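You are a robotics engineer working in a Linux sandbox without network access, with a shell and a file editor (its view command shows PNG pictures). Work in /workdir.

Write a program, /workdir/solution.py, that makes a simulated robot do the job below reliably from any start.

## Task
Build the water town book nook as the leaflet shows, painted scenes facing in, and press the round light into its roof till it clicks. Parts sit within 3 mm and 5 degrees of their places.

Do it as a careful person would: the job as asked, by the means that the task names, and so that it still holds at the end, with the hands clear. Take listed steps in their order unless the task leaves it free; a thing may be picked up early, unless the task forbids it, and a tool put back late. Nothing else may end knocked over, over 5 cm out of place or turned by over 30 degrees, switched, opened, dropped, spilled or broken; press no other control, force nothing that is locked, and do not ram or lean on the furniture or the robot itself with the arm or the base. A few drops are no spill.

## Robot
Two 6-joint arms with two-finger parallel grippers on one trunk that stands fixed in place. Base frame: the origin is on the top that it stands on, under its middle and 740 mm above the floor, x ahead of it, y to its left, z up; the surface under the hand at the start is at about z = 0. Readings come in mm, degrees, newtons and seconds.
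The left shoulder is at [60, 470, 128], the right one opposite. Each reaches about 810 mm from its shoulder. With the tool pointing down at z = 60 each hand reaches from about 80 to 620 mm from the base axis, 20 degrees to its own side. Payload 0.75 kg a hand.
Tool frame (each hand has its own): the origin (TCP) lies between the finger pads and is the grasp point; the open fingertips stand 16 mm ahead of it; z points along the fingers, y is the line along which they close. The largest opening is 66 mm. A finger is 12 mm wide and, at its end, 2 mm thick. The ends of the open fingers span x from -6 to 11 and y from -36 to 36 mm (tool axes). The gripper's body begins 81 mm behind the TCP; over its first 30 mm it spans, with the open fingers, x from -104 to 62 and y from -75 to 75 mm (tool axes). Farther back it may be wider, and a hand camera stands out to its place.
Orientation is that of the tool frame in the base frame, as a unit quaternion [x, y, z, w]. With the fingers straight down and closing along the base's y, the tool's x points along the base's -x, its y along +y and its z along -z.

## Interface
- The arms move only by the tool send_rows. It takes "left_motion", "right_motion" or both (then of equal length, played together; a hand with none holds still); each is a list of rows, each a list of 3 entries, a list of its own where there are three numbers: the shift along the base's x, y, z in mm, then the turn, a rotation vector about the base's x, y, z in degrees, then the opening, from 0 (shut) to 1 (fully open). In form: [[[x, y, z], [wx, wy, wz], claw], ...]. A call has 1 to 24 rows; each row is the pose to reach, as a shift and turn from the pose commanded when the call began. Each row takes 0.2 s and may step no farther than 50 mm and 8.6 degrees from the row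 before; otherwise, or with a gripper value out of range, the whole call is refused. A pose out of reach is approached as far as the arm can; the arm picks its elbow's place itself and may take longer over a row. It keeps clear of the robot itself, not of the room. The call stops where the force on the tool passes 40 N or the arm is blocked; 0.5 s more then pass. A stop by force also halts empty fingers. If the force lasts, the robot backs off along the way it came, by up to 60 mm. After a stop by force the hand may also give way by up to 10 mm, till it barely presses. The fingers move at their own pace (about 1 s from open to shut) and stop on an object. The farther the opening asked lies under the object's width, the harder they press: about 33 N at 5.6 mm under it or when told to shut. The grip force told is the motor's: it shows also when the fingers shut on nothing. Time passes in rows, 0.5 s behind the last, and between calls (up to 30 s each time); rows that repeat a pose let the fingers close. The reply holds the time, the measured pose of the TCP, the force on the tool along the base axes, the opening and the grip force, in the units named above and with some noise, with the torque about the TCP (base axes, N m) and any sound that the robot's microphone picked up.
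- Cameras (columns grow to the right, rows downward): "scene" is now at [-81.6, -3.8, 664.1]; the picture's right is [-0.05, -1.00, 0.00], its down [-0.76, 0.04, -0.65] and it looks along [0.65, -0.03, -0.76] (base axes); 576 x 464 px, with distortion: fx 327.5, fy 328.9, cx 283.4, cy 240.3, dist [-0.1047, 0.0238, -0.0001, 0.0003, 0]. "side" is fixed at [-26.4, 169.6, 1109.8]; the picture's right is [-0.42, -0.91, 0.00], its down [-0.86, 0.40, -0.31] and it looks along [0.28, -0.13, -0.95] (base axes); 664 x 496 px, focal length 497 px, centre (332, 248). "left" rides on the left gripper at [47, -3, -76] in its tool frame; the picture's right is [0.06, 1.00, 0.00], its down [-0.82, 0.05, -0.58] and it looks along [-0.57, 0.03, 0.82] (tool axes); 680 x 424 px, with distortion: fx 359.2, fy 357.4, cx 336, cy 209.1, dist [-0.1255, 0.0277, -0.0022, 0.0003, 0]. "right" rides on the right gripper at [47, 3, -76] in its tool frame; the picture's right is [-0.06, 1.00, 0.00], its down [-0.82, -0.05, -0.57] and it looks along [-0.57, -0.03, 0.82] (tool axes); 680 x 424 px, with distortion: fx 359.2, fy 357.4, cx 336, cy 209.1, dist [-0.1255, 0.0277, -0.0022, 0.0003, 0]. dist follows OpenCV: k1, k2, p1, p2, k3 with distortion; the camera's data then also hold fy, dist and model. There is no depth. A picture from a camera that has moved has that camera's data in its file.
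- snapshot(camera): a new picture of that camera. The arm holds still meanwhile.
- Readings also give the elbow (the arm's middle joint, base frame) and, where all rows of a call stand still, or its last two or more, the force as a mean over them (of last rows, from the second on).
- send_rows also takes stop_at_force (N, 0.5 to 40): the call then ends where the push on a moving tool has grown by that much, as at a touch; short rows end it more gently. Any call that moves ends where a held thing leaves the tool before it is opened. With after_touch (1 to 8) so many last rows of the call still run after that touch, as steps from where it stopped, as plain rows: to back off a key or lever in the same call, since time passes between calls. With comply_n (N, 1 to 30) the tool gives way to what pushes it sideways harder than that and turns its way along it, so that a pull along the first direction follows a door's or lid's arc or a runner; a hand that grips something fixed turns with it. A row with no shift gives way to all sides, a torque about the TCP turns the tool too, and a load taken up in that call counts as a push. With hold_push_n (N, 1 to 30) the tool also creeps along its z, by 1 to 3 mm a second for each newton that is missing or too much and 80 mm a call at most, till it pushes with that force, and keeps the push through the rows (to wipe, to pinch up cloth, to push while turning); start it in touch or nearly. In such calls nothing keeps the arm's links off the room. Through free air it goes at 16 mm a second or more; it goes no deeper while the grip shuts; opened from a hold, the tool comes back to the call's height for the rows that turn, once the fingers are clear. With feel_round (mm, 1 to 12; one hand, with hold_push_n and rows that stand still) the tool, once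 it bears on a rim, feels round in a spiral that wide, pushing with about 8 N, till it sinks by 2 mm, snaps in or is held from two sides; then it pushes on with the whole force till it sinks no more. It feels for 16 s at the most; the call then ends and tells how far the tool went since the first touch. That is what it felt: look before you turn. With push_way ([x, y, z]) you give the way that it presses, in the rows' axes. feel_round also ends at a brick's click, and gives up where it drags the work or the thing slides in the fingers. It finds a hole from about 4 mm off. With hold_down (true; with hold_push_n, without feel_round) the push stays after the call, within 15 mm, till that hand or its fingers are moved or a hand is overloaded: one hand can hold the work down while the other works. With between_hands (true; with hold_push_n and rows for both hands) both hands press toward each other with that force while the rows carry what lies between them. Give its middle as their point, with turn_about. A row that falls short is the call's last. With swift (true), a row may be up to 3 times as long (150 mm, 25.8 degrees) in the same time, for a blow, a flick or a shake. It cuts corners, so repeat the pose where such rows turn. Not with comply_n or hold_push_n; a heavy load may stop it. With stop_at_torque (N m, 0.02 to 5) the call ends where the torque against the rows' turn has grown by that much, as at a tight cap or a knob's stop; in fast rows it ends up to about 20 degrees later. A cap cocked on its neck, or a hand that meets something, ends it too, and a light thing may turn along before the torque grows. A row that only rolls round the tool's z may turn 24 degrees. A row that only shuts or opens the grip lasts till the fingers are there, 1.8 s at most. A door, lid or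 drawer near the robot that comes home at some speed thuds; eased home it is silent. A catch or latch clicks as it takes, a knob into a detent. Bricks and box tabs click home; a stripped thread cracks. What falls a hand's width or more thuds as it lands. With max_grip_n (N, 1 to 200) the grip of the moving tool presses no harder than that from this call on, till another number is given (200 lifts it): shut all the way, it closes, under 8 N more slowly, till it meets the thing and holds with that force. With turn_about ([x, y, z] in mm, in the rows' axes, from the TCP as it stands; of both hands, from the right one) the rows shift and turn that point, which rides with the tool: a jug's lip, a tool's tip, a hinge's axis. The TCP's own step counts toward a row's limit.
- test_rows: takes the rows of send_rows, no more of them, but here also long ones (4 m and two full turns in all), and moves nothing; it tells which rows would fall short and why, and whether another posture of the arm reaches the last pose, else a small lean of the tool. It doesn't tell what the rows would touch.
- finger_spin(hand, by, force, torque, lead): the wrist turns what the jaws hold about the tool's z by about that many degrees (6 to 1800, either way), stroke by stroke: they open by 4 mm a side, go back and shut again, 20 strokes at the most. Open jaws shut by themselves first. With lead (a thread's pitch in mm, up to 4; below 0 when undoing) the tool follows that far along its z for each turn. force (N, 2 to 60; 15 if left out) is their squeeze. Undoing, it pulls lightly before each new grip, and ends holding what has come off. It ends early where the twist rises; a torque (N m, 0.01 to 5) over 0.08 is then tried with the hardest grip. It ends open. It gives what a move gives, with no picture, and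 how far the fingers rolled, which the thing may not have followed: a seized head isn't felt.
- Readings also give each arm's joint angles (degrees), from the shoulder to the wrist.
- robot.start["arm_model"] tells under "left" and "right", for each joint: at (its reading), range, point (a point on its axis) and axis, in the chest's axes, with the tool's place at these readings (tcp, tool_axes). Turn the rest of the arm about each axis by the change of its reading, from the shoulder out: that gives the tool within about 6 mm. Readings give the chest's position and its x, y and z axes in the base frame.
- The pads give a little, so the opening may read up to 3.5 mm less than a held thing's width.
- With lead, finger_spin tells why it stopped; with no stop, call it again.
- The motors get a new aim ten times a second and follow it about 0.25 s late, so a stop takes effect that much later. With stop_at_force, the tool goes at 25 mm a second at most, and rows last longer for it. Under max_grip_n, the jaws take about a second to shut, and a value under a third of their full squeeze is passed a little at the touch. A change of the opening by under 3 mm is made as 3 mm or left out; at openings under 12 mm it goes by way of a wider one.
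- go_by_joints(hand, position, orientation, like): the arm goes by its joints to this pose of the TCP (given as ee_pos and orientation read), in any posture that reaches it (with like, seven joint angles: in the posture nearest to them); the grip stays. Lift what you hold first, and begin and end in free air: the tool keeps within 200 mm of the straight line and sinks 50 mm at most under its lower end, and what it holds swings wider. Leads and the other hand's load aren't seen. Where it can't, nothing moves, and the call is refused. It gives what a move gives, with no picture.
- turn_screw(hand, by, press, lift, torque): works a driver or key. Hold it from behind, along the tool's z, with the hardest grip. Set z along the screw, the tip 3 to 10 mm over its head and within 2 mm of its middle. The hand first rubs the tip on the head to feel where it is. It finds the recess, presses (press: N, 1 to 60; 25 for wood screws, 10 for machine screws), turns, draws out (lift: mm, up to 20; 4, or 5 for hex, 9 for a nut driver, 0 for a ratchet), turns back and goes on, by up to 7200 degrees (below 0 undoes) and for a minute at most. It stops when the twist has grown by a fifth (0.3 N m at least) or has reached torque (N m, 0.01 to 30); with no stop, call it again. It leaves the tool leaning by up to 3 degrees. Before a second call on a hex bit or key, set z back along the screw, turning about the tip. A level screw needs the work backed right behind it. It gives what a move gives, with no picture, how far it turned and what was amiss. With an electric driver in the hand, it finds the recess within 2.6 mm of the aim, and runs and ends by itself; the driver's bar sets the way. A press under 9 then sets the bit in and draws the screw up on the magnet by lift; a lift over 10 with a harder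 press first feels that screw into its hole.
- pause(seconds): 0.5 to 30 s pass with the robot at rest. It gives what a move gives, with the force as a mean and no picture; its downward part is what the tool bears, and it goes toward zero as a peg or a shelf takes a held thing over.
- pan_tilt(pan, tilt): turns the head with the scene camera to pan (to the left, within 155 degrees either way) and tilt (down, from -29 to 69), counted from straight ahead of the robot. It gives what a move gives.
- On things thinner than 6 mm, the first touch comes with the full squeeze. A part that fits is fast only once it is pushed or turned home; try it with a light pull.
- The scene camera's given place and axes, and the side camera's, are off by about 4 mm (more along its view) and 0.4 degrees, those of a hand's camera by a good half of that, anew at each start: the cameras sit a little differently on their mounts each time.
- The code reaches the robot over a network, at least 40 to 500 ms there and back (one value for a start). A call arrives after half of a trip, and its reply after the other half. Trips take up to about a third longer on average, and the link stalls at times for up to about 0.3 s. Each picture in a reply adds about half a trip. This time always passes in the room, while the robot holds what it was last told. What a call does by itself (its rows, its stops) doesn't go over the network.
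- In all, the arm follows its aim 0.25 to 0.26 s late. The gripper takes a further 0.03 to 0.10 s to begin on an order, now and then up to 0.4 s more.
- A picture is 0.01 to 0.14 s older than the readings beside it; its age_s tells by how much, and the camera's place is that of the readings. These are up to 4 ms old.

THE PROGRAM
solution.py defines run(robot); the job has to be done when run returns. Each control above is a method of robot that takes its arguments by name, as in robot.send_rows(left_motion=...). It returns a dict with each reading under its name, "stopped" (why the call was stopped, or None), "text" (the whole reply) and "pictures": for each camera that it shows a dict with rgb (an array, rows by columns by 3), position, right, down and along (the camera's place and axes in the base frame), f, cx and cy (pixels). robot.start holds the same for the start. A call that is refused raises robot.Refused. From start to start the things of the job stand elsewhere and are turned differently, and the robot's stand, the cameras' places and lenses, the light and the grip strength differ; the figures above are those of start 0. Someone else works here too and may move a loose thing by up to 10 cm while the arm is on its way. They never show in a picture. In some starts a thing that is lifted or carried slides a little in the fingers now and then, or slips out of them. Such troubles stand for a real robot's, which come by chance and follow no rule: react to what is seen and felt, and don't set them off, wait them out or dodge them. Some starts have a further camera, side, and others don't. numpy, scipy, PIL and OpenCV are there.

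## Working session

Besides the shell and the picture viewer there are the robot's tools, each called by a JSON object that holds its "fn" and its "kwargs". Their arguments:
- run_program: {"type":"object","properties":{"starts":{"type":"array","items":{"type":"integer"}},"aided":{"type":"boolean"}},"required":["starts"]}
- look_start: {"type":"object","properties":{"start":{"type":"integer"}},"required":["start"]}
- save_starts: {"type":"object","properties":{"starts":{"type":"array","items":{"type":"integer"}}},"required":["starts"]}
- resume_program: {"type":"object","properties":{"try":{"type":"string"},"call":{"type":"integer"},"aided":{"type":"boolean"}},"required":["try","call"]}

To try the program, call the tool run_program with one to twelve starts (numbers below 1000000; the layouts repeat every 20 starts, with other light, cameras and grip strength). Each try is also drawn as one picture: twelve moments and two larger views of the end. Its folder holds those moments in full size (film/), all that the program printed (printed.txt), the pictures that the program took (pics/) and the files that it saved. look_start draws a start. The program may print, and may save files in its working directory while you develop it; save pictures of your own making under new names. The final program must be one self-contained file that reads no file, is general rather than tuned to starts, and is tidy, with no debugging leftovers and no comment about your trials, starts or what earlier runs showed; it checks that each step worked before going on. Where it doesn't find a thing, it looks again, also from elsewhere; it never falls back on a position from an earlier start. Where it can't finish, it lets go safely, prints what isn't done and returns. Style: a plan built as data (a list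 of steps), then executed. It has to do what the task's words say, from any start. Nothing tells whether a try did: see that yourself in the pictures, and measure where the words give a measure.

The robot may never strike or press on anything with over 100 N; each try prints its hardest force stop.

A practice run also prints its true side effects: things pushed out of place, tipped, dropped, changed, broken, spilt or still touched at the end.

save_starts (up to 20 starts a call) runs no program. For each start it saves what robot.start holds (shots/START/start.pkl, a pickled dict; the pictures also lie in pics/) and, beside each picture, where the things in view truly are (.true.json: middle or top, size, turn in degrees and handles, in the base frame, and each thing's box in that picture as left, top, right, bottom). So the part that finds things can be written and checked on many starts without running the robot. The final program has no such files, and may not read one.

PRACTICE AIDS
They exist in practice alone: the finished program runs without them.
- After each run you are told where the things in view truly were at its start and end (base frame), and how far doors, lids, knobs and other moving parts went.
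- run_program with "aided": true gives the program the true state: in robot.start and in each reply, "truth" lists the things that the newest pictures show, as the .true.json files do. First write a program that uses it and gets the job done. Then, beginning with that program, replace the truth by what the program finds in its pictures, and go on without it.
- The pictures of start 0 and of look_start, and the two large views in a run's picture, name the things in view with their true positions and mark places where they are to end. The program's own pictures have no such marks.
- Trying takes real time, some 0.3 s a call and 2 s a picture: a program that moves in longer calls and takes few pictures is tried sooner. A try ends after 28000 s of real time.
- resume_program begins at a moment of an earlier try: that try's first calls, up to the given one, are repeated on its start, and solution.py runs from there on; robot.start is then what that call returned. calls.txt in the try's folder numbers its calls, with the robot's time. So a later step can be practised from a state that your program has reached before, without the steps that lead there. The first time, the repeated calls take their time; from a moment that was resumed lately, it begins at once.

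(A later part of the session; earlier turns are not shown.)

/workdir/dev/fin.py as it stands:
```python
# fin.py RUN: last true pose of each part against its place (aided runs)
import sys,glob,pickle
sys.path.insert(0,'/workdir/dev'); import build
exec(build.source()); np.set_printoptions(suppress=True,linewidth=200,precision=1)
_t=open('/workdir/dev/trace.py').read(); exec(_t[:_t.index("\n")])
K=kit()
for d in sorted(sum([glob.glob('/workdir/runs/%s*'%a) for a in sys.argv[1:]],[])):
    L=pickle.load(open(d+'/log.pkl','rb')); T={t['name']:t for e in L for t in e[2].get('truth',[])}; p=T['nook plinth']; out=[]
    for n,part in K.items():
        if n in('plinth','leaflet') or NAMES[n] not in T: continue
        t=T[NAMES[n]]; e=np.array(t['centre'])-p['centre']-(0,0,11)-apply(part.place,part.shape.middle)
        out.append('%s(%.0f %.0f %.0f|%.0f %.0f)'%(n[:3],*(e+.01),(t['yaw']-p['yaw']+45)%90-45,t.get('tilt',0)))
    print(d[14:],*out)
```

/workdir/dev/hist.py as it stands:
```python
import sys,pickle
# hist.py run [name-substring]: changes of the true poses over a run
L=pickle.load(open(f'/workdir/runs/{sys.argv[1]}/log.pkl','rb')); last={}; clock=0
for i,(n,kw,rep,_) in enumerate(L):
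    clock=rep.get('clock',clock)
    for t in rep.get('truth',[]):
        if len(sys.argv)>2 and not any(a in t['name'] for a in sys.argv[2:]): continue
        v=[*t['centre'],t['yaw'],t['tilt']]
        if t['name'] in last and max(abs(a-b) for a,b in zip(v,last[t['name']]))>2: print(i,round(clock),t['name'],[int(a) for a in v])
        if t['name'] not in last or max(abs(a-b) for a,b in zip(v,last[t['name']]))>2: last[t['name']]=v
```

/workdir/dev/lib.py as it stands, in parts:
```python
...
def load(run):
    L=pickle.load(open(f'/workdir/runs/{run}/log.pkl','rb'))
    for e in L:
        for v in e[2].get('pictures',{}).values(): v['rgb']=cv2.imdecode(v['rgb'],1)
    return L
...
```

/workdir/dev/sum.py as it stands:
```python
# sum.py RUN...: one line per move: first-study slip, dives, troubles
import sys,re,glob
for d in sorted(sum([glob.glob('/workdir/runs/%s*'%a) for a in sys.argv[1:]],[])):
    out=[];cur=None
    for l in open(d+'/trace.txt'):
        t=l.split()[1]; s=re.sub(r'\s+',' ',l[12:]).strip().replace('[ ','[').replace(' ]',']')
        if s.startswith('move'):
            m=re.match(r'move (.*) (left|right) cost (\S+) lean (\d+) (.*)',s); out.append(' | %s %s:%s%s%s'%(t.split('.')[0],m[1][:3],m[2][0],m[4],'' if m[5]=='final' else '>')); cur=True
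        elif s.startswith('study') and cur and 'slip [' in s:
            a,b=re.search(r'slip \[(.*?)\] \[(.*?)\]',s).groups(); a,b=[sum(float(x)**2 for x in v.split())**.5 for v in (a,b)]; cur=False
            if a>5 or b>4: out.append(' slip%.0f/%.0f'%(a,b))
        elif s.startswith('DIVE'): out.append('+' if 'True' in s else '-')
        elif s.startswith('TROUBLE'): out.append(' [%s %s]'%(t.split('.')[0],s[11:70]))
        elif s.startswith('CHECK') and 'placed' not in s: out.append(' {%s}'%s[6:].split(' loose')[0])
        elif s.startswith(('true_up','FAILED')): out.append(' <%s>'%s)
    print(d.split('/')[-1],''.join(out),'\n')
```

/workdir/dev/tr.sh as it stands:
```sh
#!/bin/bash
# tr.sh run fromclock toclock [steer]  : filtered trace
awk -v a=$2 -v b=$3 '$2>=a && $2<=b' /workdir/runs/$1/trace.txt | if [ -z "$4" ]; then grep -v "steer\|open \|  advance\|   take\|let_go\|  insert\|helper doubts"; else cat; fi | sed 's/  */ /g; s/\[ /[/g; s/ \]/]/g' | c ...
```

{"fn": "run_program", "kwargs": {"starts": [100,103,104,109,110,111,112,113,114,115,116,118], "aided": true}}

```text
start 100: the program ran to its end; ended at 1555 s after 710 calls; force stops 0; side effects: none; picture: runs/012_start100/film.png
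truly, at the start (base frame, mm): red pagoda middle [375.0, 115.0, 59.0], turned -77.0 degrees; willow tree middle [468.0, -12.0, 27.0], turned 126.0 degrees; lamp post middle [255.0, 100.0, 48.0], turned -90.0 degrees; canal boat middle [171.0, 178.0, 19.0], turned -112.0 degrees; arched bridge middle [189.0, -173.0, 28.0], turned -34.0 degrees; night sky panel middle [475.0, 100.0, 91.0], turned -90.0 degrees; moon gate panel middle [475.0, 250.0, 91.0], turned -90.0 degrees; green side wall middle [350.0, 350.0, 91.0], turned -90.0 degrees; red side wall middle [360.0, -420.0, 91.0], turned 90.0 degrees; lantern beam middle [450.0, -207.0, 31.0], turned 10.0 degrees; nook roof middle [330.0, -325.0, 23.0], turned -90.0 degrees; nook plinth middle [320.0, -35.0, 20.0], turned -90.0 degrees; nook kit board middle [360.0, -35.0, 28.0], turned -90.0 degrees; book nook leaflet middle [625.0, -235.0, 133.0], turned -90.0 degrees
truly, at the end (base frame, mm): red pagoda middle [371.0, -61.0, 67.0], turned 180.0 degrees; willow tree middle [366.0, -8.0, 65.0], turned -180.0 degrees; lamp post middle [273.0, -65.0, 56.0], turned 179.0 degrees; canal boat middle [279.0, -30.0, 36.0], turned 90.0 degrees; arched bridge middle [323.0, -34.0, 40.0], turned -90.0 degrees; night sky panel middle [397.0, -34.0, 99.0], turned -90.0 degrees; moon gate panel middle [240.0, -34.0, 99.0], turned -90.0 degrees; green side wall middle [319.0, 17.0, 99.0], turned -90.0 degrees; red side wall middle [319.0, -84.0, 99.0], turned 90.0 degrees; lantern beam middle [319.0, -33.0, 159.0], turned 90.0 degrees; nook roof middle [318.0, -33.0, 185.0], turned -90.0 degrees; round light middle [318.0, -33.0, 198.0], turned 150.0 degrees; book nook leaflet middle [625.0, -235.0, 133.0], turned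 -90.0 degrees
calls 711 clock 1554.4 cpu 128

start 103: the program ran to its end; ended at 1476 s after 726 calls; force stops 0; side effects: none; picture: runs/012_start103/film.png
truly, at the start (base frame, mm): red pagoda middle [408.0, 68.0, 59.0], turned 61.0 degrees; willow tree middle [368.0, 255.0, 27.0], turned 36.0 degrees; lamp post middle [255.0, 100.0, 48.0], turned -90.0 degrees; canal boat middle [164.0, 79.0, 19.0], turned 176.0 degrees; arched bridge middle [287.0, -195.0, 32.0], turned -105.0 degrees; night sky panel middle [475.0, 100.0, 91.0], turned -90.0 degrees; moon gate panel middle [475.0, 250.0, 91.0], turned -90.0 degrees; green side wall middle [350.0, 350.0, 91.0], turned -90.0 degrees; red side wall middle [360.0, -420.0, 91.0], turned 90.0 degrees; lantern beam middle [451.0, -225.0, 31.0], turned -88.0 degrees; nook roof middle [330.0, -325.0, 23.0], turned -90.0 degrees; round light middle [394.0, 183.0, 22.0], turned -70.0 degrees; nook plinth middle [320.0, -35.0, 20.0], turned -90.0 degrees; nook kit board middle [360.0, -35.0, 28.0], turned -90.0 degrees; book nook leaflet middle [625.0, -235.0, 133.0], turned -90.0 degrees
truly, at the end (base frame, mm): red pagoda middle [372.0, -62.0, 67.0], turned 0.0 degrees; lamp post middle [273.0, -65.0, 56.0], turned 180.0 degrees; canal boat middle [279.0, -30.0, 36.0], turned 89.0 degrees; arched bridge middle [323.0, -34.0, 40.0], turned -90.0 degrees; night sky panel middle [397.0, -34.0, 99.0], turned -90.0 degrees; moon gate panel middle [241.0, -34.0, 99.0], turned -90.0 degrees; green side wall middle [319.0, 14.0, 99.0], turned -90.0 degrees; red side wall middle [319.0, -85.0, 99.0], turned 90.0 degrees; nook roof middle [318.0, -35.0, 185.0], turned -90.0 degrees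; round light middle [318.0, -35.0, 198.0], turned -173.0 degrees; book nook leaflet middle [625.0, -235.0, 133.0], turned -90.0 degrees
tree: the left arm stopped: stopped in row 8 (left hand): the held thing left the tool; the commanded pose is now the measured one
calls 727 clock 1475.7 cpu 124

start 104: the program did not end by itself; ended at 176 s after 57 calls; force stops 0; side effects: none; picture: runs/012_start104/film.png
truly, at the start (base frame, mm): red pagoda middle [300.0, 402.0, 59.0], turned -81.0 degrees; willow tree middle [605.0, 204.0, 18.0], turned 175.0 degrees; lamp post middle [255.0, 200.0, 48.0], turned -90.0 degrees; canal boat middle [264.0, 303.0, 28.0], turned -109.0 degrees; arched bridge middle [223.0, -94.0, 28.0], turned -175.0 degrees; night sky panel middle [475.0, 200.0, 91.0], turned -90.0 degrees; moon gate panel middle [475.0, 350.0, 91.0], turned -90.0 degrees; green side wall middle [350.0, 450.0, 91.0], turned -90.0 degrees; red side wall middle [360.0, -320.0, 91.0], turned 90.0 degrees; lantern beam middle [361.0, -364.0, 22.0], turned 3.0 degrees; nook roof middle [393.0, -191.0, 23.0], turned -61.0 degrees; round light middle [412.0, 396.0, 22.0], turned 170.0 degrees; nook kit board middle [360.0, 65.0, 28.0], turned -90.0 degrees; nook plinth middle [320.0, 65.0, 20.0], turned -90.0 degrees; book nook leaflet middle [625.0, -135.0, 133.0], turned -90.0 degrees
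truly, at the end (base frame, mm): red pagoda middle [300.0, 402.0, 59.0], turned -81.0 degrees; willow tree middle [605.0, 204.0, 18.0], turned 175.0 degrees; lamp post middle [255.0, 200.0, 48.0], turned -90.0 degrees; canal boat middle [264.0, 303.0, 28.0], turned -109.0 degrees; arched bridge middle [223.0, -94.0, 28.0], turned -175.0 degrees; night sky panel middle [475.0, 200.0, 91.0], turned -90.0 degrees; moon gate panel middle [475.0, 350.0, 91.0], turned -90.0 degrees; green side wall middle [350.0, 450.0, 91.0], turned -90.0 degrees; red side wall middle [360.0, -320.0, 91.0], turned 90.0 degrees; lantern beam middle [361.0, -364.0, 22.0], turned 3.0 degrees; nook roof middle [393.0, -191.0, 23.0], turned -61.0 degrees; round light middle [412.0, 396.0, 22.0], turned 170.0 degrees

start 109: the program ran to its end; ended at 1638 s after 711 calls; force stops 0; side effects: none; picture: runs/012_start109/film.png
truly, at the start (base frame, mm): red pagoda middle [468.0, -85.0, 59.0], turned 132.0 degrees; willow tree middle [623.0, 199.0, 18.0], turned -177.0 degrees; lamp post middle [255.0, 50.0, 48.0], turned -90.0 degrees; canal boat middle [241.0, 145.0, 28.0], turned 61.0 degrees; arched bridge middle [176.0, -234.0, 23.0], turned 63.0 degrees; night sky panel middle [475.0, 50.0, 91.0], turned -90.0 degrees; moon gate panel middle [475.0, 200.0, 91.0], turned -90.0 degrees; green side wall middle [350.0, 300.0, 91.0], turned -90.0 degrees; red side wall middle [360.0, -470.0, 91.0], turned 90.0 degrees; lantern beam middle [382.0, -281.0, 31.0], turned -13.0 degrees; nook roof middle [330.0, -375.0, 23.0], turned -90.0 degrees; round light middle [412.0, 90.0, 22.0], turned -99.0 degrees; nook plinth middle [320.0, -85.0, 20.0], turned -90.0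 degrees; nook kit board middle [360.0, -85.0, 28.0], turned -90.0 degrees; book nook leaflet middle [625.0, -285.0, 133.0], turned -90.0 degrees
truly, at the end (base frame, mm): red pagoda middle [371.0, -112.0, 67.0], turned 180.0 degrees; willow tree middle [366.0, -59.0, 65.0], turned 0.0 degrees; lamp post middle [273.0, -116.0, 56.0], turned 180.0 degrees; canal boat middle [279.0, -81.0, 36.0], turned -89.0 degrees; arched bridge middle [323.0, -85.0, 40.0], turned -90.0 degrees; night sky panel middle [397.0, -85.0, 99.0], turned -90.0 degrees; moon gate panel middle [241.0, -85.0, 99.0], turned -90.0 degrees; green side wall middle [319.0, -35.0, 99.0], turned -90.0 degrees; red side wall middle [319.0, -135.0, 99.0], turned 90.0 degrees; lantern beam middle [319.0, -85.0, 159.0], turned 90.0 degrees; nook roof middle [318.0, -84.0, 185.0], turned 90.0 degrees; round light middle [318.0, -84.0, 198.0], turned -175.0 degrees; book nook leaflet middle [625.0, -285.0, 133.0], turned -90.0 degrees
CHECK sky loose [-0.1  0.1  0.1] [0.  2.5 0. ]
calls 712 clock 1637.6 cpu 123

start 110: the program ran to its end; ended at 1453 s after 742 calls; force stops 0; side effects: none; picture: runs/012_start110/film.png
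truly, at the start (base frame, mm): red pagoda middle [427.0, 71.0, 59.0], turned 24.0 degrees; willow tree middle [333.0, 213.0, 27.0], turned 146.0 degrees; lamp post middle [255.0, 100.0, 48.0], turned -90.0 degrees; canal boat middle [156.0, 79.0, 19.0], turned -25.0 degrees; arched bridge middle [176.0, -182.0, 23.0], turned -156.0 degrees; night sky panel middle [475.0, 100.0, 91.0], turned -90.0 degrees; moon gate panel middle [475.0, 250.0, 91.0], turned -90.0 degrees; green side wall middle [350.0, 350.0, 91.0], turned -90.0 degrees; red side wall middle [360.0, -420.0, 91.0], turned 90.0 degrees; lantern beam middle [412.0, -169.0, 31.0], turned -102.0 degrees; nook roof middle [330.0, -325.0, 23.0], turned -90.0 degrees; round light middle [423.0, 252.0, 22.0], turned 140.0 degrees; nook plinth middle [320.0, -35.0, 20.0], turned -90.0 degrees; nook kit board middle [360.0, -35.0, 28.0], turned -90.0 degrees; book nook leaflet middle [625.0, -235.0, 133.0], turned -90.0 degrees
truly, at the end (base frame, mm): red pagoda middle [372.0, -62.0, 67.0], turned -90.0 degrees; willow tree middle [367.0, -9.0, 65.0], turned 90.0 degrees; lamp post middle [274.0, -66.0, 56.0], turned 180.0 degrees; canal boat middle [279.0, -31.0, 36.0], turned -91.0 degrees; arched bridge middle [324.0, -35.0, 40.0], turned -90.0 degrees; night sky panel middle [397.0, -34.0, 99.0], turned -90.0 degrees; moon gate panel middle [241.0, -35.0, 99.0], turned -90.0 degrees; green side wall middle [319.0, 15.0, 99.0], turned -90.0 degrees; red side wall middle [319.0, -85.0, 99.0], turned 90.0 degrees; nook roof middle [318.0, -34.0, 185.0], turned -90.0 degrees; round light middle [318.0, -34.0, 198.0], turned 36.0 degrees; book nook leaflet middle [625.0, -235.0, 133.0], turned -90.0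 degrees
CHECK sky loose [ 0.4  0.5 -0.3] [-0.1 -2.2  0.1]
CHECK sky loose [0.  0.1 0.1] [-0.   2.4  0. ]
calls 743 clock 1453.2 cpu 121

start 111: the program ran to its end; ended at 1536 s after 710 calls; force stops 0; side effects: none; picture: runs/012_start111/film.png
truly, at the start (base frame, mm): red pagoda middle [398.0, 160.0, 59.0], turned 135.0 degrees; willow tree middle [481.0, 344.0, 27.0], turned -130.0 degrees; lamp post middle [255.0, 100.0, 48.0], turned -90.0 degrees; canal boat middle [233.0, 264.0, 28.0], turned 135.0 degrees; arched bridge middle [170.0, -153.0, 23.0], turned 22.0 degrees; night sky panel middle [475.0, 100.0, 91.0], turned -90.0 degrees; moon gate panel middle [475.0, 250.0, 91.0], turned -90.0 degrees; green side wall middle [350.0, 350.0, 91.0], turned -90.0 degrees; red side wall middle [360.0, -420.0, 91.0], turned 90.0 degrees; lantern beam middle [406.0, -179.0, 31.0], turned 111.0 degrees; nook roof middle [330.0, -325.0, 23.0], turned -90.0 degrees; round light middle [424.0, 278.0, 22.0], turned 81.0 degrees; nook plinth middle [320.0, -35.0, 20.0], turned -90.0 degrees; nook kit board middle [360.0, -35.0, 28.0], turned -90.0 degrees; book nook leaflet middle [625.0, -235.0, 133.0], turned -90.0 degrees
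truly, at the end (base frame, mm): red pagoda middle [372.0, -62.0, 67.0], turned 0.0 degrees; willow tree middle [481.0, 344.0, 27.0], turned -130.0 degrees; lamp post middle [273.0, -66.0, 56.0], turned 180.0 degrees; canal boat middle [279.0, -31.0, 36.0], turned 90.0 degrees; arched bridge middle [323.0, -35.0, 40.0], turned 90.0 degrees; night sky panel middle [397.0, -35.0, 99.0], turned -90.0 degrees; moon gate panel middle [241.0, -34.0, 99.0], turned -90.0 degrees; green side wall middle [319.0, 15.0, 99.0], turned -90.0 degrees; red side wall middle [319.0, -85.0, 99.0], turned 90.0 degrees; lantern beam middle [319.0, -35.0, 159.0], turned 90.0 degrees; nook roof middle [318.0, -35.0, 185.0], turned -90.0 degrees; round light middle [318.0, -35.0, 198.0], turned -12.0 degrees; book nook leaflet middle [625.0, -235.0, 133.0], turned -90.0 degrees
tree: no hand can take the tree where it lies
tree: no hand can take the tree where it lies
tree: no hand can take the tree where it lies
tree: no hand can take the tree where it lies
tree: no hand can take the tree where it lies
tree: no hand can take the tree where it lies
tree: no hand can take the tree where it lies
FAILED tree
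CHECK sky loose [ 0.1 -0.1  0. ] [-0.1  2.5  0. ]
calls 711 clock 1535.6 cpu 204

start 112: the program ran to its end; ended at 1300 s after 687 calls; force stops 0; side effects: none; picture: runs/012_start112/film.png
truly, at the start (base frame, mm): red pagoda middle [444.0, -42.0, 59.0], turned -161.0 degrees; willow tree middle [359.0, 136.0, 28.0], turned 36.0 degrees; lamp post middle [255.0, 100.0, 48.0], turned -90.0 degrees; canal boat middle [147.0, -97.0, 19.0], turned 103.0 degrees; arched bridge middle [183.0, -288.0, 23.0], turned 120.0 degrees; night sky panel middle [475.0, 100.0, 91.0], turned -90.0 degrees; moon gate panel middle [475.0, 250.0, 91.0], turned -90.0 degrees; green side wall middle [350.0, 350.0, 91.0], turned -90.0 degrees; red side wall middle [360.0, -420.0, 91.0], turned 90.0 degrees; lantern beam middle [374.0, -225.0, 31.0], turned 6.0 degrees; nook roof middle [356.0, -328.0, 23.0], turned -84.0 degrees; round light middle [467.0, 371.0, 22.0], turned 20.0 degrees; nook plinth middle [320.0, -35.0, 20.0], turned -90.0 degrees; nook kit board middle [360.0, -35.0, 28.0], turned -90.0 degrees; book nook leaflet middle [625.0, -235.0, 133.0], turned -90.0 degrees
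truly, at the end (base frame, mm): red pagoda middle [372.0, -62.0, 67.0], turned -90.0 degrees; willow tree middle [367.0, -9.0, 65.0], turned -90.0 degrees; lamp post middle [274.0, -66.0, 56.0], turned 180.0 degrees; canal boat middle [280.0, -31.0, 36.0], turned -91.0 degrees; arched bridge middle [324.0, -35.0, 40.0], turned -90.0 degrees; night sky panel middle [397.0, -35.0, 99.0], turned -90.0 degrees; moon gate panel middle [241.0, -35.0, 99.0], turned -90.0 degrees; green side wall middle [319.0, 14.0, 99.0], turned -90.0 degrees; red side wall middle [319.0, -85.0, 99.0], turned 90.0 degrees; lantern beam middle [319.0, -36.0, 159.0], turned 90.0 degrees; nook roof middle [318.0, -36.0, 185.0], turned 90.0 degrees; round light middle [318.0, -36.0, 198.0], turned -98.0 degrees; book nook leaflet middle [625.0, -235.0, 133.0], turned -90.0 degrees
tree: the tree is not where it was
calls 688 clock 1299.5 cpu 114

start 113: the program ran to its end; ended at 1486 s after 708 calls; force stops 0; side effects: none; picture: runs/012_start113/film.png
truly, at the start (base frame, mm): red pagoda middle [324.0, 132.0, 59.0], turned -25.0 degrees; willow tree middle [365.0, 212.0, 27.0], turned 94.0 degrees; lamp post middle [255.0, 100.0, 48.0], turned -90.0 degrees; canal boat middle [236.0, 317.0, 28.0], turned 117.0 degrees; arched bridge middle [280.0, -157.0, 32.0], turned -175.0 degrees; night sky panel middle [475.0, 100.0, 91.0], turned -90.0 degrees; moon gate panel middle [475.0, 250.0, 91.0], turned -90.0 degrees; green side wall middle [350.0, 350.0, 91.0], turned -90.0 degrees; red side wall middle [360.0, -420.0, 91.0], turned 90.0 degrees; lantern beam middle [481.0, -336.0, 31.0], turned -109.0 degrees; nook roof middle [330.0, -325.0, 23.0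], turned -90.0 degrees; round light middle [304.0, 297.0, 22.0], turned 82.0 degrees; nook plinth middle [320.0, -35.0, 20.0], turned -90.0 degrees; nook kit board middle [360.0, -35.0, 28.0], turned -90.0 degrees; book nook leaflet middle [624.0, -249.0, 133.0], turned -90.0 degrees
truly, at the end (base frame, mm): red pagoda middle [372.0, -61.0, 67.0], turned -90.0 degrees; willow tree middle [367.0, -8.0, 65.0], turned 90.0 degrees; lamp post middle [274.0, -65.0, 56.0], turned 180.0 degrees; canal boat middle [280.0, -30.0, 36.0], turned 91.0 degrees; arched bridge middle [324.0, -34.0, 40.0], turned -90.0 degrees; night sky panel middle [397.0, -34.0, 99.0], turned -90.0 degrees; moon gate panel middle [242.0, -34.0, 99.0], turned -90.0 degrees; green side wall middle [320.0, 15.0, 99.0], turned -90.0 degrees; red side wall middle [320.0, -84.0, 99.0], turned 90.0 degrees; lantern beam middle [319.0, -35.0, 159.0], turned -90.0 degrees; nook roof middle [318.0, -34.0, 185.0], turned -90.0 degrees; round light middle [318.0, -34.0, 198.0], turned 162.0 degrees; book nook leaflet middle [624.0, -249.0, 133.0], turned -90.0 degrees
calls 709 clock 1486.3 cpu 125

start 114: the program ran to its end; ended at 1501 s after 666 calls; force stops 0; side effects: none; picture: runs/012_start114/film.png
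truly, at the start (base frame, mm): red pagoda middle [303.0, 91.0, 59.0], turned 28.0 degrees; willow tree middle [462.0, -11.0, 27.0], turned -42.0 degrees; lamp post middle [255.0, 100.0, 48.0], turned -90.0 degrees; canal boat middle [115.0, -58.0, 19.0], turned -106.0 degrees; arched bridge middle [206.0, -180.0, 28.0], turned -177.0 degrees; night sky panel middle [475.0, 100.0, 91.0], turned -90.0 degrees; moon gate panel middle [475.0, 250.0, 91.0], turned -90.0 degrees; green side wall middle [350.0, 350.0, 91.0], turned -90.0 degrees; red side wall middle [360.0, -420.0, 91.0], turned 90.0 degrees; lantern beam middle [444.0, -195.0, 31.0], turned -53.0 degrees; nook roof middle [363.0, -329.0, 23.0], turned 83.0 degrees; round light middle [414.0, 67.0, 22.0], turned 16.0 degrees; nook plinth middle [320.0, -35.0, 20.0], turned -90.0 degrees; nook kit board middle [360.0, -35.0, 28.0], turned -90.0 degrees; book nook leaflet middle [625.0, -235.0, 133.0], turned -90.0 degrees
truly, at the end (base frame, mm): red pagoda middle [371.0, -62.0, 67.0], turned 0.0 degrees; willow tree middle [366.0, -9.0, 65.0], turned -90.0 degrees; lamp post middle [273.0, -66.0, 56.0], turned 179.0 degrees; canal boat middle [279.0, -31.0, 36.0], turned 90.0 degrees; arched bridge middle [323.0, -35.0, 40.0], turned 90.0 degrees; night sky panel middle [397.0, -35.0, 99.0], turned -90.0 degrees; moon gate panel middle [241.0, -35.0, 99.0], turned -90.0 degrees; green side wall middle [319.0, 16.0, 99.0], turned -90.0 degrees; red side wall middle [319.0, -85.0, 99.0], turned 90.0 degrees; lantern beam middle [319.0, -35.0, 159.0], turned 90.0 degrees; nook roof middle [318.0, -34.0, 185.0], turned 90.0 degrees; round light middle [318.0, -34.0, 198.0], turned 78.0 degrees; book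 nook leaflet middle [625.0, -235.0, 133.0], turned -90.0 degrees
calls 667 clock 1501.1 cpu 121

start 115: the program ran to its end; ended at 1390 s after 694 calls; force stops 0; side effects: none; picture: runs/012_start115/film.png
truly, at the start (base frame, mm): red pagoda middle [518.0, 245.0, 50.0], turned -148.0 degrees; willow tree middle [409.0, 205.0, 27.0], turned 57.0 degrees; lamp post middle [255.0, 100.0, 48.0], turned -90.0 degrees; canal boat middle [183.0, 198.0, 19.0], turned 48.0 degrees; arched bridge middle [216.0, -159.0, 28.0], turned -118.0 degrees; night sky panel middle [475.0, 100.0, 91.0], turned -90.0 degrees; moon gate panel middle [475.0, 250.0, 91.0], turned -90.0 degrees; green side wall middle [350.0, 350.0, 91.0], turned -90.0 degrees; red side wall middle [360.0, -420.0, 91.0], turned 90.0 degrees; lantern beam middle [494.0, -218.0, 31.0], turned 77.0 degrees; nook roof middle [330.0, -325.0, 23.0], turned -90.0 degrees; round light middle [324.0, 271.0, 22.0], turned -108.0 degrees; nook plinth middle [320.0, -35.0, 20.0], turned -90.0 degrees; nook kit board middle [360.0, -35.0, 28.0], turned -90.0 degrees; book nook leaflet middle [625.0, -235.0, 133.0], turned -90.0 degrees
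truly, at the end (base frame, mm): red pagoda middle [371.0, -61.0, 67.0], turned -90.0 degrees; willow tree middle [366.0, -8.0, 65.0], turned 179.0 degrees; lamp post middle [273.0, -65.0, 56.0], turned 179.0 degrees; canal boat middle [279.0, -30.0, 36.0], turned -90.0 degrees; arched bridge middle [324.0, -34.0, 40.0], turned 90.0 degrees; night sky panel middle [397.0, -34.0, 99.0], turned -90.0 degrees; moon gate panel middle [241.0, -34.0, 99.0], turned -90.0 degrees; green side wall middle [319.0, 16.0, 99.0], turned -90.0 degrees; red side wall middle [319.0, -84.0, 99.0], turned 90.0 degrees; lantern beam middle [319.0, -34.0, 159.0], turned 90.0 degrees; nook roof middle [318.0, -34.0, 185.0], turned -90.0 degrees; round light middle [318.0, -34.0, 198.0], turned 131.0 degrees; book nook leaflet middle [625.0, -235.0, 133.0], turned -90.0 degrees
calls 695 clock 1389.6 cpu 124

start 116: the program ran to its end; ended at 1988 s after 827 calls; force stops 0; side effects: none; picture: runs/012_start116/film.png
truly, at the start (base frame, mm): red pagoda middle [518.0, 267.0, 50.0], turned -126.0 degrees; willow tree middle [355.0, 313.0, 27.0], turned 95.0 degrees; lamp post middle [255.0, 200.0, 48.0], turned -90.0 degrees; canal boat middle [189.0, 251.0, 9.0], turned -21.0 degrees; arched bridge middle [219.0, -100.0, 32.0], turned 74.0 degrees; night sky panel middle [475.0, 200.0, 91.0], turned -90.0 degrees; moon gate panel middle [475.0, 350.0, 91.0], turned -90.0 degrees; green side wall middle [350.0, 450.0, 91.0], turned -90.0 degrees; red side wall middle [360.0, -320.0, 91.0], turned 90.0 degrees; lantern beam middle [342.0, -373.0, 22.0], turned 2.0 degrees; nook roof middle [330.0, -225.0, 23.0], turned -90.0 degrees; round light middle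 [388.0, 221.0, 22.0], turned 158.0 degrees; nook plinth middle [320.0, 65.0, 20.0], turned -90.0 degrees; nook kit board middle [360.0, 65.0, 28.0], turned -90.0 degrees; book nook leaflet middle [625.0, -132.0, 133.0], turned -90.0 degrees
truly, at the end (base frame, mm): red pagoda middle [373.0, 38.0, 67.0], turned 0.0 degrees; willow tree middle [368.0, 91.0, 65.0], turned 91.0 degrees; lamp post middle [275.0, 33.0, 56.0], turned -180.0 degrees; canal boat middle [280.0, 68.0, 36.0], turned -90.0 degrees; arched bridge middle [325.0, 64.0, 40.0], turned -90.0 degrees; night sky panel middle [398.0, 65.0, 99.0], turned -90.0 degrees; moon gate panel middle [242.0, 64.0, 99.0], turned -90.0 degrees; green side wall middle [320.0, 114.0, 99.0], turned -90.0 degrees; red side wall middle [321.0, 14.0, 99.0], turned 90.0 degrees; lantern beam middle [321.0, 64.0, 159.0], turned -90.0 degrees; nook roof middle [319.0, 65.0, 185.0], turned -90.0 degrees; round light middle [319.0, 65.0, 198.0], turned -99.0 degrees
CHECK sky loose [ 0.2  0.2 -0. ] [-0.   2.4  0. ]
calls 828 clock 1987.4 cpu 166

start 118: the program did not end by itself; ended at 268 s after 72 calls; force stops 0; side effects: none; picture: runs/012_start118/film.png
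truly, at the start (base frame, mm): red pagoda middle [484.0, -19.0, 59.0], turned -20.0 degrees; willow tree middle [334.0, 125.0, 27.0], turned -124.0 degrees; lamp post middle [255.0, 100.0, 48.0], turned -90.0 degrees; canal boat middle [256.0, 401.0, 10.0], turned -69.0 degrees; arched bridge middle [171.0, -165.0, 23.0], turned -73.0 degrees; night sky panel middle [475.0, 100.0, 91.0], turned -90.0 degrees; moon gate panel middle [475.0, 250.0, 91.0], turned -90.0 degrees; green side wall middle [350.0, 350.0, 91.0], turned -90.0 degrees; red side wall middle [360.0, -420.0, 91.0], turned 90.0 degrees; lantern beam middle [371.0, -176.0, 31.0], turned 70.0 degrees; nook roof middle [330.0, -325.0, 23.0], turned -90.0 degrees; round light middle [370.0, 269.0, 22.0], turned 105.0 degrees; nook plinth middle [320.0, -35.0, 20.0], turned -90.0 degrees; nook kit board middle [360.0, -35.0, 28.0], turned -90.0 degrees; book nook leaflet middle [625.0, -235.0, 133.0], turned -90.0 degrees
truly, at the end (base frame, mm): red pagoda middle [484.0, -19.0, 59.0], turned -20.0 degrees; willow tree middle [334.0, 125.0, 27.0], turned -124.0 degrees; lamp post middle [255.0, 100.0, 48.0], turned -90.0 degrees; canal boat middle [256.0, 401.0, 10.0], turned -69.0 degrees; arched bridge middle [171.0, -165.0, 23.0], turned -73.0 degrees; night sky panel middle [475.0, 100.0, 91.0], turned -90.0 degrees; moon gate panel middle [475.0, 250.0, 91.0], turned -90.0 degrees; green side wall middle [350.0, 350.0, 91.0], turned -90.0 degrees; red side wall middle [360.0, -420.0, 91.0], turned 90.0 degrees; lantern beam middle [371.0, -176.0, 31.0], turned 70.0 degrees; nook roof middle [330.0, -325.0, 23.0], turned -90.0 degrees; round light middle [370.0, 269.0, 22.0], turned 105.0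 degrees; book nook leaflet middle [625.0, -235.0, 133.0], turned -90.0 degrees
```

```bash
cd /workdir; for s in 104 118; do ls runs/012_start$s; cat runs/012_start$s/printed.txt | tail; tail -3 runs/012_start$s/calls.txt | cut -c1-200; done; dmesg 2>/dev/null | tail -5; cat /sys/fs/cgroup/memory.events /sys/fs/cgroup/memory.peak /sys/fs/cgroup/memory.max 2>/dev/null; free -m; df -h /workdir | tail -1; python dev/sum.py 012_start1{00,03,09,10,11,12,13,14,15,16}
```

```text
calls.txt
film
film.png
pics
printed.txt
solution.py
trace.txt
55 173.5 s send_rows
56 175.4 s send_rows
57 175.6 s snapshot
calls.txt
film
film.png
pics
printed.txt
solution.py
trace.txt
70 256.0 s snapshot
71 265.2 s send_rows
72 268.4 s send_rows
               total        used        free      shared  buff/cache   available
Mem:            3984         377        3391          13         449        3606
Swap:              0           0           0
/dev/vda        252G  4.9G   77G   6% /
012_start100  | 257 tre:r110> | 347 tre:r50+ | 444 pag:l30+ | 548 bri:r10+ | 630 boa:l10+ | 717 lam:r20+ | 806 sky:l30--+ | 954 gre:l20+ | 1041 red:r10+ | 1128 gat:l20+ | 1259 bea:r10+ | 1357 roo:r10+ | 1435 lig:l30+ 

012_start103  | 188 tre:l90> | 254 tre:l40 [275 take the left arm stopped: stopped in row 8 (left hand): th] | 319 tre:l50+ | 403 pag:l30 slip1/5+ | 488 bri:r10+ | 581 boa:r10+ | 660 lam:r20+ | 747 sky:l30-+ | 855 gre:l20+ | 953 red:r10+ | 1046 gat:l20+ | 1163 bea:r10+ | 1279 roo:r10+ | 1362 lig:l30+ 

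012_start109  | 217 tre:l40 slip7/5+ | 343 pag:r10+ | 448 bri:r0+ | 557 boa:l20+ | 667 lam:r10+ | 761 sky:r50+ | 873 gre:l30+ | 986 red:r0+ | 1090 gat:l30+ | 1225 bea:r10+ {sky} | 1336 sky:r10 | 1403 roo:r0+ | 1509 lig:l40+ 

012_start110  | 186 tre:l80> | 264 tre:l50+ | 361 pag:l30+ | 472 bri:r10+ | 552 boa:r10+ | 631 lam:r20+ | 713 sky:l30+ {sky} | 827 sky:r20 | 864 gre:l20-+ | 951 red:r10+ | 1024 gat:l20+ | 1136 bea:r10+ {sky} | 1234 sky:r20 | 1267 roo:r10+ | 1347 lig:l20+ 

012_start111  [225 plan_move no hand can take the tree where it lies] [270 plan_move no hand can take the tree where it lies] [301 plan_move no hand can take the tree where it lies] [337 plan_move no hand can take the tree where it lies] [382 plan_move no hand can take the tree where it lies] [417 plan_move no hand can take the tree where it lies] [448 plan_move no hand can take the tree where it lies] <FAILED tree> | 448 pag:l20+ | 559 bri:r0+ | 648 boa:l10+ | 732 lam:r20+ | 822 sky:l30+ | 927 gre:l10+ | 1007 red:r10+ | 1092 gat:l10-+ | 1220 bea:r10+ {sky} | 1317 sky:r20 | 1351 roo:r10+ | 1426 lig:l20+ 

012_start112  [165 locate the tree is not where it was] | 217 tre:l40 slip6/5+ | 345 pag:r10 slip6/1+ | 429 bri:r10+ | 509 boa:r0+ | 595 lam:r20 slip3/6+ | 678 sky:l30+ | 768 gre:l10+ | 853 red:r10 slip9/1-+ | 937 gat:l20+ | 1040 bea:r10 slip9/1+ | 1143 roo:r10+ | 1221 lig:l20+ 

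012_start113  | 195 tre:l90> | 277 tre:l50+ | 384 pag:r30+ | 474 bri:r10+ | 568 boa:l20+ | 663 lam:r20+ | 752 sky:l30 slip5/1+ | 868 gre:l10+ | 963 red:r10+ | 1047 gat:l20+ | 1174 bea:r10+ | 1283 roo:r10+ | 1368 lig:l20+ 

012_start114  | 221 tre:r60+ | 324 pag:r20+ | 440 bri:r10+ | 535 boa:r0+ | 642 lam:r20+ | 740 sky:l30+ | 845 gre:l10+ | 945 red:r10+ | 1029 gat:l20+ | 1159 bea:r10+ | 1277 roo:r10+ | 1364 lig:l30+ 

012_start115  | 189 tre:l110> | 279 tre:r80 slip3/5+ | 360 pag:l20+ | 446 bri:r10+ | 530 boa:l0+ | 619 lam:r20+ | 709 sky:l30+ | 803 gre:l10+ | 899 red:r10+ | 988 gat:l20+ | 1089 bea:r10+ | 1194 roo:r10+ | 1282 lig:l20+ 

012_start116  | 373 tre:l90> | 460 tre:l50 slip2/7+ | 564 pag:l40+ | 672 bri:l10+ | 880 boa:l55> | 945 boa:l0+ | 1043 lam:l0+ | 1139 sky:l10 slip6/0+ | 1251 gre:l10-+ | 1365 red:r20+ | 1468 gat:l10+ | 1590 bea:r30 slip6/1+ {sky} | 1714 sky:l10 | 1777 roo:r30+ | 1869 lig:l10+ 
```

```bash
cd /workdir && export OMP_NUM_THREADS=1 OPENBLAS_NUM_THREADS=1 && dev/tr.sh 012_start103 250 345 s | cut -c1-200; python dev/hist.py 012_start103 tree | head -30; python dev/fin.py 012_start1{00,03,09,10,11,12,13,14,15,16}
```

```text
 87 254.0 move tree left cost 4.1 lean 40 final
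 90 262.1 locate o9 0.46 [2.5 2.6 4.5] [1. -3. -0.]
 93 265.6 locate o10 0.46 [-0.7 0.4 -0.9] [0.5 0.8 0.]
 94 268.3 steer l [9.7 5.6 -10.8] [0.3 -0.9 -0.2] -> [0.9 -0.9 -0.4] [0.1 -0.2 0.1] F [-0.5 -1.3 3.7]
 95 270.1 steer l [5.9 2.4 -5.8] [0.1 -0.2 0.1] -> [0.3 -0.8 0.3] [-0.4 -0.2 -0.3] F [-0.9 2. 1.3]
 96 271.8 open l 0 -> 34.4
 97 275.6 REPLY send_rows {'stopped': 'stopped in row 8 (left hand): the held thing left the tool; the commanded pose is now the measured one', 'stopped in row 8 (left ha
 98 275.6 TROUBLE in take the left arm stopped: stopped in row 8 (left hand): the held thing left the tool; the commanded pose is now the measured one
 98 275.6 recover
 99 277.0 let_go
 100 279.1 open l 59 -> 59.6
 102 282.8 advance
 102 282.8 find_again
 111 300.5 found 4 views; missing []
 111 300.5 take
 111 300.5 read_roll
 115 309.8 locate o11 0.7 [5.8 -2.8 -0.9] [-1.8 -3.2 0.]
 115 309.8 locate o12 0.66 [-4.8 2.6 -0.5] [1.6 2.9 -0.]
 115 309.8 roll o13 37.5
 117 319.8 move tree left cost 4.2 lean 50 final
 120 330.4 locate o14 0.71 [1.8 0.7 1.5] [2.1 0.6 -0.]
 123 333.8 locate o15 0.7 [-0.3 -0.3 -0.4] [-0.1 0.7 0.]
 124 336.4 steer l [8.9 2.7 -10.9] [0. -0.5 0.1] -> [0.1 -0.1 -0.3] [-0.3 -0.2 -0.2] F [-2.6 1. 2.3]
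 125 338.1 steer l [5. 1.7 -6.4] [-0.3 -0.2 -0.2] -> [-0.7 1.4 -1.1] [-0.2 -0.1 -0.4] F [-0.2 -1.9 2.8]
 126 339.4 steer l [-0.7 1.4 -1.1] [-0.2 -0.1 -0.4] -> [0. -0.5 0.1] [-0.5 -0.6 -0.5] F [-0.7 -1.8 -2.7]
 127 341.2 open l 0 -> 34.4
72 215 willow tree [366, 254, 58, 36, 91]
73 220 willow tree [332, 255, 195, -30, 83]
74 224 willow tree [299, 260, 53, -62, 82]
75 227 willow tree [299, 260, 34, -62, 83]
76 229 willow tree [301, 258, 29, -62, 82]
77 230 willow tree [299, 260, 26, -62, 82]
79 234 willow tree [297, 258, 27, -64, 91]
97 276 willow tree [311, 271, 27, -67, 91]
128 345 willow tree [310, 272, 58, -66, 91]
129 350 willow tree [356, 67, 172, 70, 38]
130 355 willow tree [366, -9, 98, 94, 1]
135 363 willow tree [366, -8, 95, 94, 1]
136 366 willow tree [367, -8, 86, 89, 0]
137 367 willow tree [367, -9, 82, 89, 0]
143 374 willow tree [367, -9, 76, 89, 0]
144 376 willow tree [366, -8, 68, 89, 1]
145 378 willow tree [367, -10, 65, 89, 1]
012_start100 tre(0 0 0|0 0) pag(0 0 0|0 0) bri(0 0 0|0 0) boa(0 0 1|0 0) lam(0 0 0|-1 0) sky(0 0 0|0 0) gre(0 1 0|0 0) red(0 0 0|0 0) gat(-1 0 0|0 0) bea(0 1 0|0 0) roo(-1 1 0|0 0) lig(-1 1 0|-30 0)
012_start103 tre(1 0 0|-2 0) pag(1 -1 0|0 0) bri(0 0 0|0 0) boa(0 0 1|-1 0) lam(0 0 0|0 0) sky(0 0 0|0 0) gre(0 -2 0|0 1) red(0 -1 0|0 0) gat(0 0 0|0 0) bea(0 -2 0|0 0) roo(-1 -1 0|0 0) lig(-1 -1 0|7 0)
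012_start109 tre(0 0 0|0 0) pag(0 0 0|0 0) bri(0 0 0|0 0) boa(0 0 1|1 0) lam(0 0 0|0 0) sky(0 0 0|0 0) gre(0 0 0|0 0) red(0 0 0|0 0) gat(0 0 0|0 0) bea(0 0 0|0 0) roo(-1 1 0|0 0) lig(-1 1 0|5 0)
012_start110 tre(1 0 0|0 0) pag(1 0 0|0 0) bri(1 0 0|0 0) boa(0 0 1|-1 0) lam(1 0 0|0 0) sky(0 1 0|0 0) gre(0 0 0|0 0) red(0 0 0|0 0) gat(0 0 0|0 0) bea(0 0 0|0 0) roo(-1 1 0|0 0) lig(-1 1 0|36 0)
012_start111 tre(115 353 -38|-40 91) pag(1 0 0|0 0) bri(0 0 0|0 0) boa(0 0 1|0 0) lam(0 0 0|0 0) sky(0 0 0|0 0) gre(0 0 0|0 0) red(0 0 0|0 0) gat(0 1 0|0 0) bea(0 0 0|0 0) roo(-1 0 0|0 0) lig(-1 0 0|-12 0)
012_start112 tre(0 0 0|0 0) pag(0 0 0|0 0) bri(0 0 0|0 0) boa(0 0 1|-1 0) lam(0 0 0|0 0) sky(-1 0 0|0 0) gre(-1 -1 0|0 0) red(-1 0 0|0 0) gat(-1 0 0|0 0) bea(-1 -1 0|0 0) roo(-2 -1 0|0 0) lig(-2 -1 0|-8 0)
012_start113 tre(0 0 0|0 0) pag(0 0 0|0 0) bri(0 0 0|0 0) boa(0 0 1|1 0) lam(0 0 0|0 0) sky(-1 0 0|0 0) gre(0 -1 0|0 0) red(0 0 0|0 0) gat(0 0 0|0 0) bea(-1 -1 0|0 0) roo(-2 0 0|0 0) lig(-2 0 0|-18 0)
012_start114 tre(0 0 0|0 0) pag(0 0 0|0 0) bri(0 0 0|0 0) boa(0 0 1|0 0) lam(0 0 0|-1 0) sky(0 0 0|0 0) gre(0 1 0|0 0) red(0 0 0|0 0) gat(0 0 0|0 0) bea(0 0 0|0 0) roo(-1 1 0|0 0) lig(-1 1 0|-12 0)
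012_start115 tre(0 0 0|-1 0) pag(0 0 0|0 0) bri(1 0 0|0 0) boa(0 0 1|0 0) lam(0 0 0|-1 0) sky(0 0 0|0 0) gre(0 0 0|0 0) red(0 0 0|0 0) gat(0 0 0|0 0) bea(0 0 0|0 0) roo(-1 0 0|0 0) lig(-1 0 0|41 0)
012_start116 tre(1 1 0|1 0) pag(1 1 0|0 0) bri(1 0 0|0 0) boa(0 0 1|0 0) lam(1 0 0|0 0) sky(0 1 0|0 0) gre(0 0 0|0 0) red(1 0 0|0 0) gat(0 0 0|0 0) bea(1 0 0|0 0) roo(-1 1 0|0 0) lig(-1 1 0|-9 0)
```

```bash
cd /workdir && for s in 100 103 109 110 112 113 114 115 116; do echo == $s; awk '/move roof/{f=1} /move light/{f=0} f' runs/012_start$s/trace.txt | grep -E "study" | sed -e 's/  */ /g' -e 's/slip.*cam/cam/' | cut -d' ' -f5- | cut -c1-170; done; python - <<'E'
import pickle
for s in (100,112,113):
    L=pickle.load(open(f'/workdir/runs/012_start{s}/log.pkl','rb')); last=None
    for i,e in enumerate(L):
        for t in e[2].get('truth',[]):
            if t['name']=='nook plinth' and t['centre']!=last: last=t['centre']; print(s,i,last,t['yaw'],end=' | ')
    print()
E
```

```text
== 100
o78 [0.91 0.5 ] tip [-0.8 -0.4 29.9] [ 0.1 -0. 0.1] ERR [0.2 0.3 0.9] 0 cam [1.1, 0.7] lean [0.3, -0.7, 0.1, -0.4]
o79 [0.93 0.82] tip [-0.5 -1. 11.9] [-0.3 0.2 -0.1] ERR [-0.3 0.2 0. ] -0 cam [1.2, 0.9, 0.8] lean [0.1, 0.6, 0.0, 0.1]
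o80 [0.94 0.78] tip [0.9 0.2 0.2] [0. 0.1 0.2] ERR [ 0.2 -0. 0.3] 0 cam [1.3, 0.4] lean [0.0, -0.1, 0.0, 0.5]
o81 [0.92 0.78] tip [ 1. -0.3 -0.2] [-0.1 0. 0.2] ERR [ 0.4 0.5 -0.1] 0 cam [0.8, 1.2] lean [0.0, 0.0, 0.0, 0.8]
== 103
o81 [0.91 0.47] tip [-1. 1.3 30.8] [ 0.1 -0.3 0. ] ERR [ 0.5 -0.1 -0.2] 0 cam [0.6, 0.4] lean [0.5, -2.1, 0.9, 0.5]
o82 [0.91 0.87] tip [-0.1 0.7 15.1] [-0.2 -0.3 -0.2] ERR [ 0.2 -0.4 -1. ] -0 cam [0.5, 0.7, 0.7] lean [0.5, -0.9, 0.0, 0.1]
o83 [0.93 0.65] tip [-1.1 0.2 -0.1] [0.3 0.1 0.1] ERR [ 0.8 -0.9 -0.1] 0 cam [0.3, 0.5] lean [-0.4, 0.0, 0.0, 0.0]
o84 [0.89 0.7 ] tip [-1. 0.3 0. ] [ 0.2 0.1 -0.1] ERR [0.9 0.2 0. ] -0 cam [0.8, 0.5] lean [-0.3, 0.0, 0.0, 0.0]
== 109
o75 [0.91 0.54] tip [ 1.4 1. 29.4] [-0. 0.2 0.2] ERR [-0.7 -1.2 -0.6] 0 cam [1.0, 0.4] lean [-0.6, -0.4, -0.7, 0.2]
o76 [0.92 0.95] tip [-0.8 -1. 15.6] [ 0.3 -0. 0. ] ERR [-0.3 -0.4 -0.4] 0 cam [1.0, 1.0, 1.8] lean [-0.8, -0.6, 0.0, -0.2]
o77 [0.92 0.93] tip [-0.4 -0.7 -0.5] [ 0.2 -0.1 0.1] ERR [-1.3 -0.8 -0.4] 0 cam [0.4, 1.1] lean [0.1, -0.6, 0.0, 0.0]
o78 [0.88 0.93] tip [-0.3 -0.5 -0.5] [ 0.2 -0.2 0.1] ERR [-1.3 -0.6 -0.5] 0 cam [1.4, 0.6] lean [0.1, -0.7, 0.0, 0.0]
== 110
o83 [0.93 0.76] tip [ 1.6 0.1 31.2] [ 0.1 -0.4 0.3] ERR [ 0. -1. 0.2] 0 cam [1.2, 0.9] lean [-0.8, -1.5, 0.2, -0.2]
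o84 [0.93 0.89] tip [-1.1 0.3 13.6] [0.1 0.3 0.1] ERR [-0.7 -0.3 -0.4] 0 cam [1.0, 1.1, 2.0] lean [-0.6, -1.3, 0.0, -0.5]
o85 [0.93 0.9 ] tip [-1.1 -0.9 -0.3] [ 0.1 -0.1 0.3] ERR [-0.3 -0.9 -0.3] 0 cam [1.0, 1.3] lean [-0.9, -0.1, 0.0, 0.7]
o86 [0.93 0.91] tip [-1.1 -1.1 -0.4] [ 0.1 -0.1 0.2] ERR [-0.4 -1.1 -0.4] 0 cam [1.3, 1.0] lean [-0.9, -0.2, 0.0, 0.4]
== 112
o72 [0.92 0.53] tip [-0.7 0.3 27.7] [ 0. 0.2 -0.1] ERR [ 0.6 -1.4 -0.3] -0 cam [0.9, 0.7] lean [0.3, 0.7, -0.0, 0.1]
o73 [0.93 0.92] tip [-0.1 1. 16.1] [-0.1 -0. 0. ] ERR [ 0. -1.1 0.1] 0 cam [1.0, 1.0, 1.5] lean [0.4, 0.0, 0.0, -0.3]
o74 [0.94 0.88] tip [-0.6 -0.2 -0.7] [-0. 0.1 -0. ] ERR [-0.5 -1.2 -0.7] -0 cam [1.3, 1.3] lean [0.0, 0.0, 0.0, 0.0]
o75 [0.93 0.87] tip [-0.4 -0. -0.7] [-0.1 0.1 -0.1] ERR [-0.4 -1. -0.7] -0 cam [1.2, 1.1] lean [0.0, -0.1, 0.0, -0.1]
== 113
o76 [0.9 0.8] tip [-0.3 -0.1 28. ] [-0.4 -0.1 0.2] ERR [ 0.3 0.9 -0.1] 0 cam [0.8, 1.4] lean [-0.3, -0.7, 0.5, -0.3]
o77 [0.9 0.92] tip [-0.8 -1.3 12.3] [-0.4 -0.2 0.1] ERR [-0.4 0.9 -0.7] 0 cam [1.1, 0.9, 2.2] lean [-0.4, -0.2, 0.0, -0.9]
o78 [0.9 0.81] tip [-1.8 0.3 -0.4] [-0.1 0.1 0.1] ERR [-0.3 0.7 -0.4] 0 cam [1.3, 1.7] lean [-1.1, -0.1, 0.0, 0.0]
o79 [0.89 0.85] tip [-1.8 0.8 -0.4] [-0.1 0. -0. ] ERR [-1.4 0.3 -0.4] -0 cam [1.9, 1.2] lean [-1.4, 0.0, 0.0, 0.0]
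== 114
o72 [0.93 0.81] tip [-0.9 1.9 29.6] [ 0.1 -0.2 0.3] ERR [-0.3 -0.4 -0.4] 0 cam [1.0, 1.1] lean [-0.6, -2.2, 0.5, -0.2]
o73 [0.91 0.91] tip [-0.3 0. 16.1] [-0.2 -0.5 -0.1] ERR [-0.9 0.6 0.1] -0 cam [0.9, 1.4, 2.1] lean [-0.5, -1.3, 0.0, -0.6]
o74 [0.91 0.46] tip [-1.5 -0.6 0.3] [ 0.1 -0.2 -0.2] ERR [-0.9 0.4 0.3] -0 cam [1.2, 1.5] lean [-0.7, 0.0, 0.0, 0.0]
o75 [0.91 0.5 ] tip [-1.7 -1.1 0.2] [ 0. -0.1 -0.1] ERR [-1. -0.1 0.2] -0 cam [1.5, 0.9] lean [-0.7, 0.0, 0.0, 0.0]
== 115
o76 [0.93 0.75] tip [-0. -0.9 29.8] [-0.4 -0.6 0.3] ERR [-0.7 -0.7 -0.2] 0 cam [0.7, 2.3] lean [0.2, 0.5, -0.4, 0.6]
o77 [0.93 0.85] tip [ 0.3 0.5 14. ] [-0.1 -0.2 -0.3] ERR [-0.9 0.7 -0. ] -0 cam [0.7, 2.3, 0.6] lean [0.2, 0.8, 0.0, -0.4]
o78 [0.92 0.83] tip [-0.6 -0.4 0.1] [ 0.1 -0. -0.1] ERR [-0.8 0.6 0.1] -0 cam [0.5, 0.6] lean [-1.4, 0.2, 0.0, -0.9]
o79 [0.91 0.84] tip [-0.7 -1.1 0. ] [-0. -0. -0.1] ERR [-0.1 -0.1 0. ] -0 cam [0.5, 0.5] lean [-0.7, 0.0, 0.0, -0.2]
== 116
o82 [0.89 0.65] tip [-0.4 -1. 28.5] [-0.3 0.1 0.4] ERR [-0.6 -1.1 -0.5] 0 cam [1.3, 1.1] lean [-0.2, -0.4, 0.0, -0.2]
o83 [0.89 0.92] tip [ 0.9 -0.2 17.6] [ 0.2 -0.2 -0.1] ERR [-0.5 -1.3 -0.4] -0 cam [1.6, 1.4, 1.0] lean [-0.4, -0.6, 0.0, -0.4]
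o84 [0.87 0.9 ] tip [-0.7 -0.7 0. ] [-0. -0.2 0.3] ERR [-1. -0.8 0.1] 0 cam [0.8, 1.2] lean [-0.7, -0.4, 0.0, 0.0]
o85 [0.92 0.89] tip [-0.7 -0.6 -0.1] [-0. -0.2 0.3] ERR [-1.2 -0.6 -0.1] 0 cam [1.0, 1.0] lean [-0.9, -0.4, 0.0, 0.0]
100 0 [320.0, -35.0, 20.0] -90.0 | 100 312 [320.0, -34.0, 20.0] -90.0 | 100 376 [319.0, -34.0, 20.0] -90.0 | 
112 0 [320.0, -35.0, 20.0] -90.0 | 112 257 [320.0, -36.0, 20.0] -90.0 | 112 259 [320.0, -35.0, 20.0] -90.0 | 112 306 [320.0, -36.0, 20.0] -90.0 | 112 678 [320.0, -35.0, 20.0] -90.0 | 
113 0 [320.0, -35.0, 20.0] -90.0 | 113 126 [320.0, -34.0, 20.0] -90.0 | 113 127 [320.0, -35.0, 20.0] -90.0 | 113 267 [320.0, -34.0, 20.0] -90.0 | 113 274 [320.0, -35.0, 20.0] -90.0 | 113 367 [320.0, -34.0, 20.0] -90.0 | 113 369 [320.0, -35.0, 20.0] -90.0 | 113 370 [320.0, -34.0, 20.0] -90.0 | 
```

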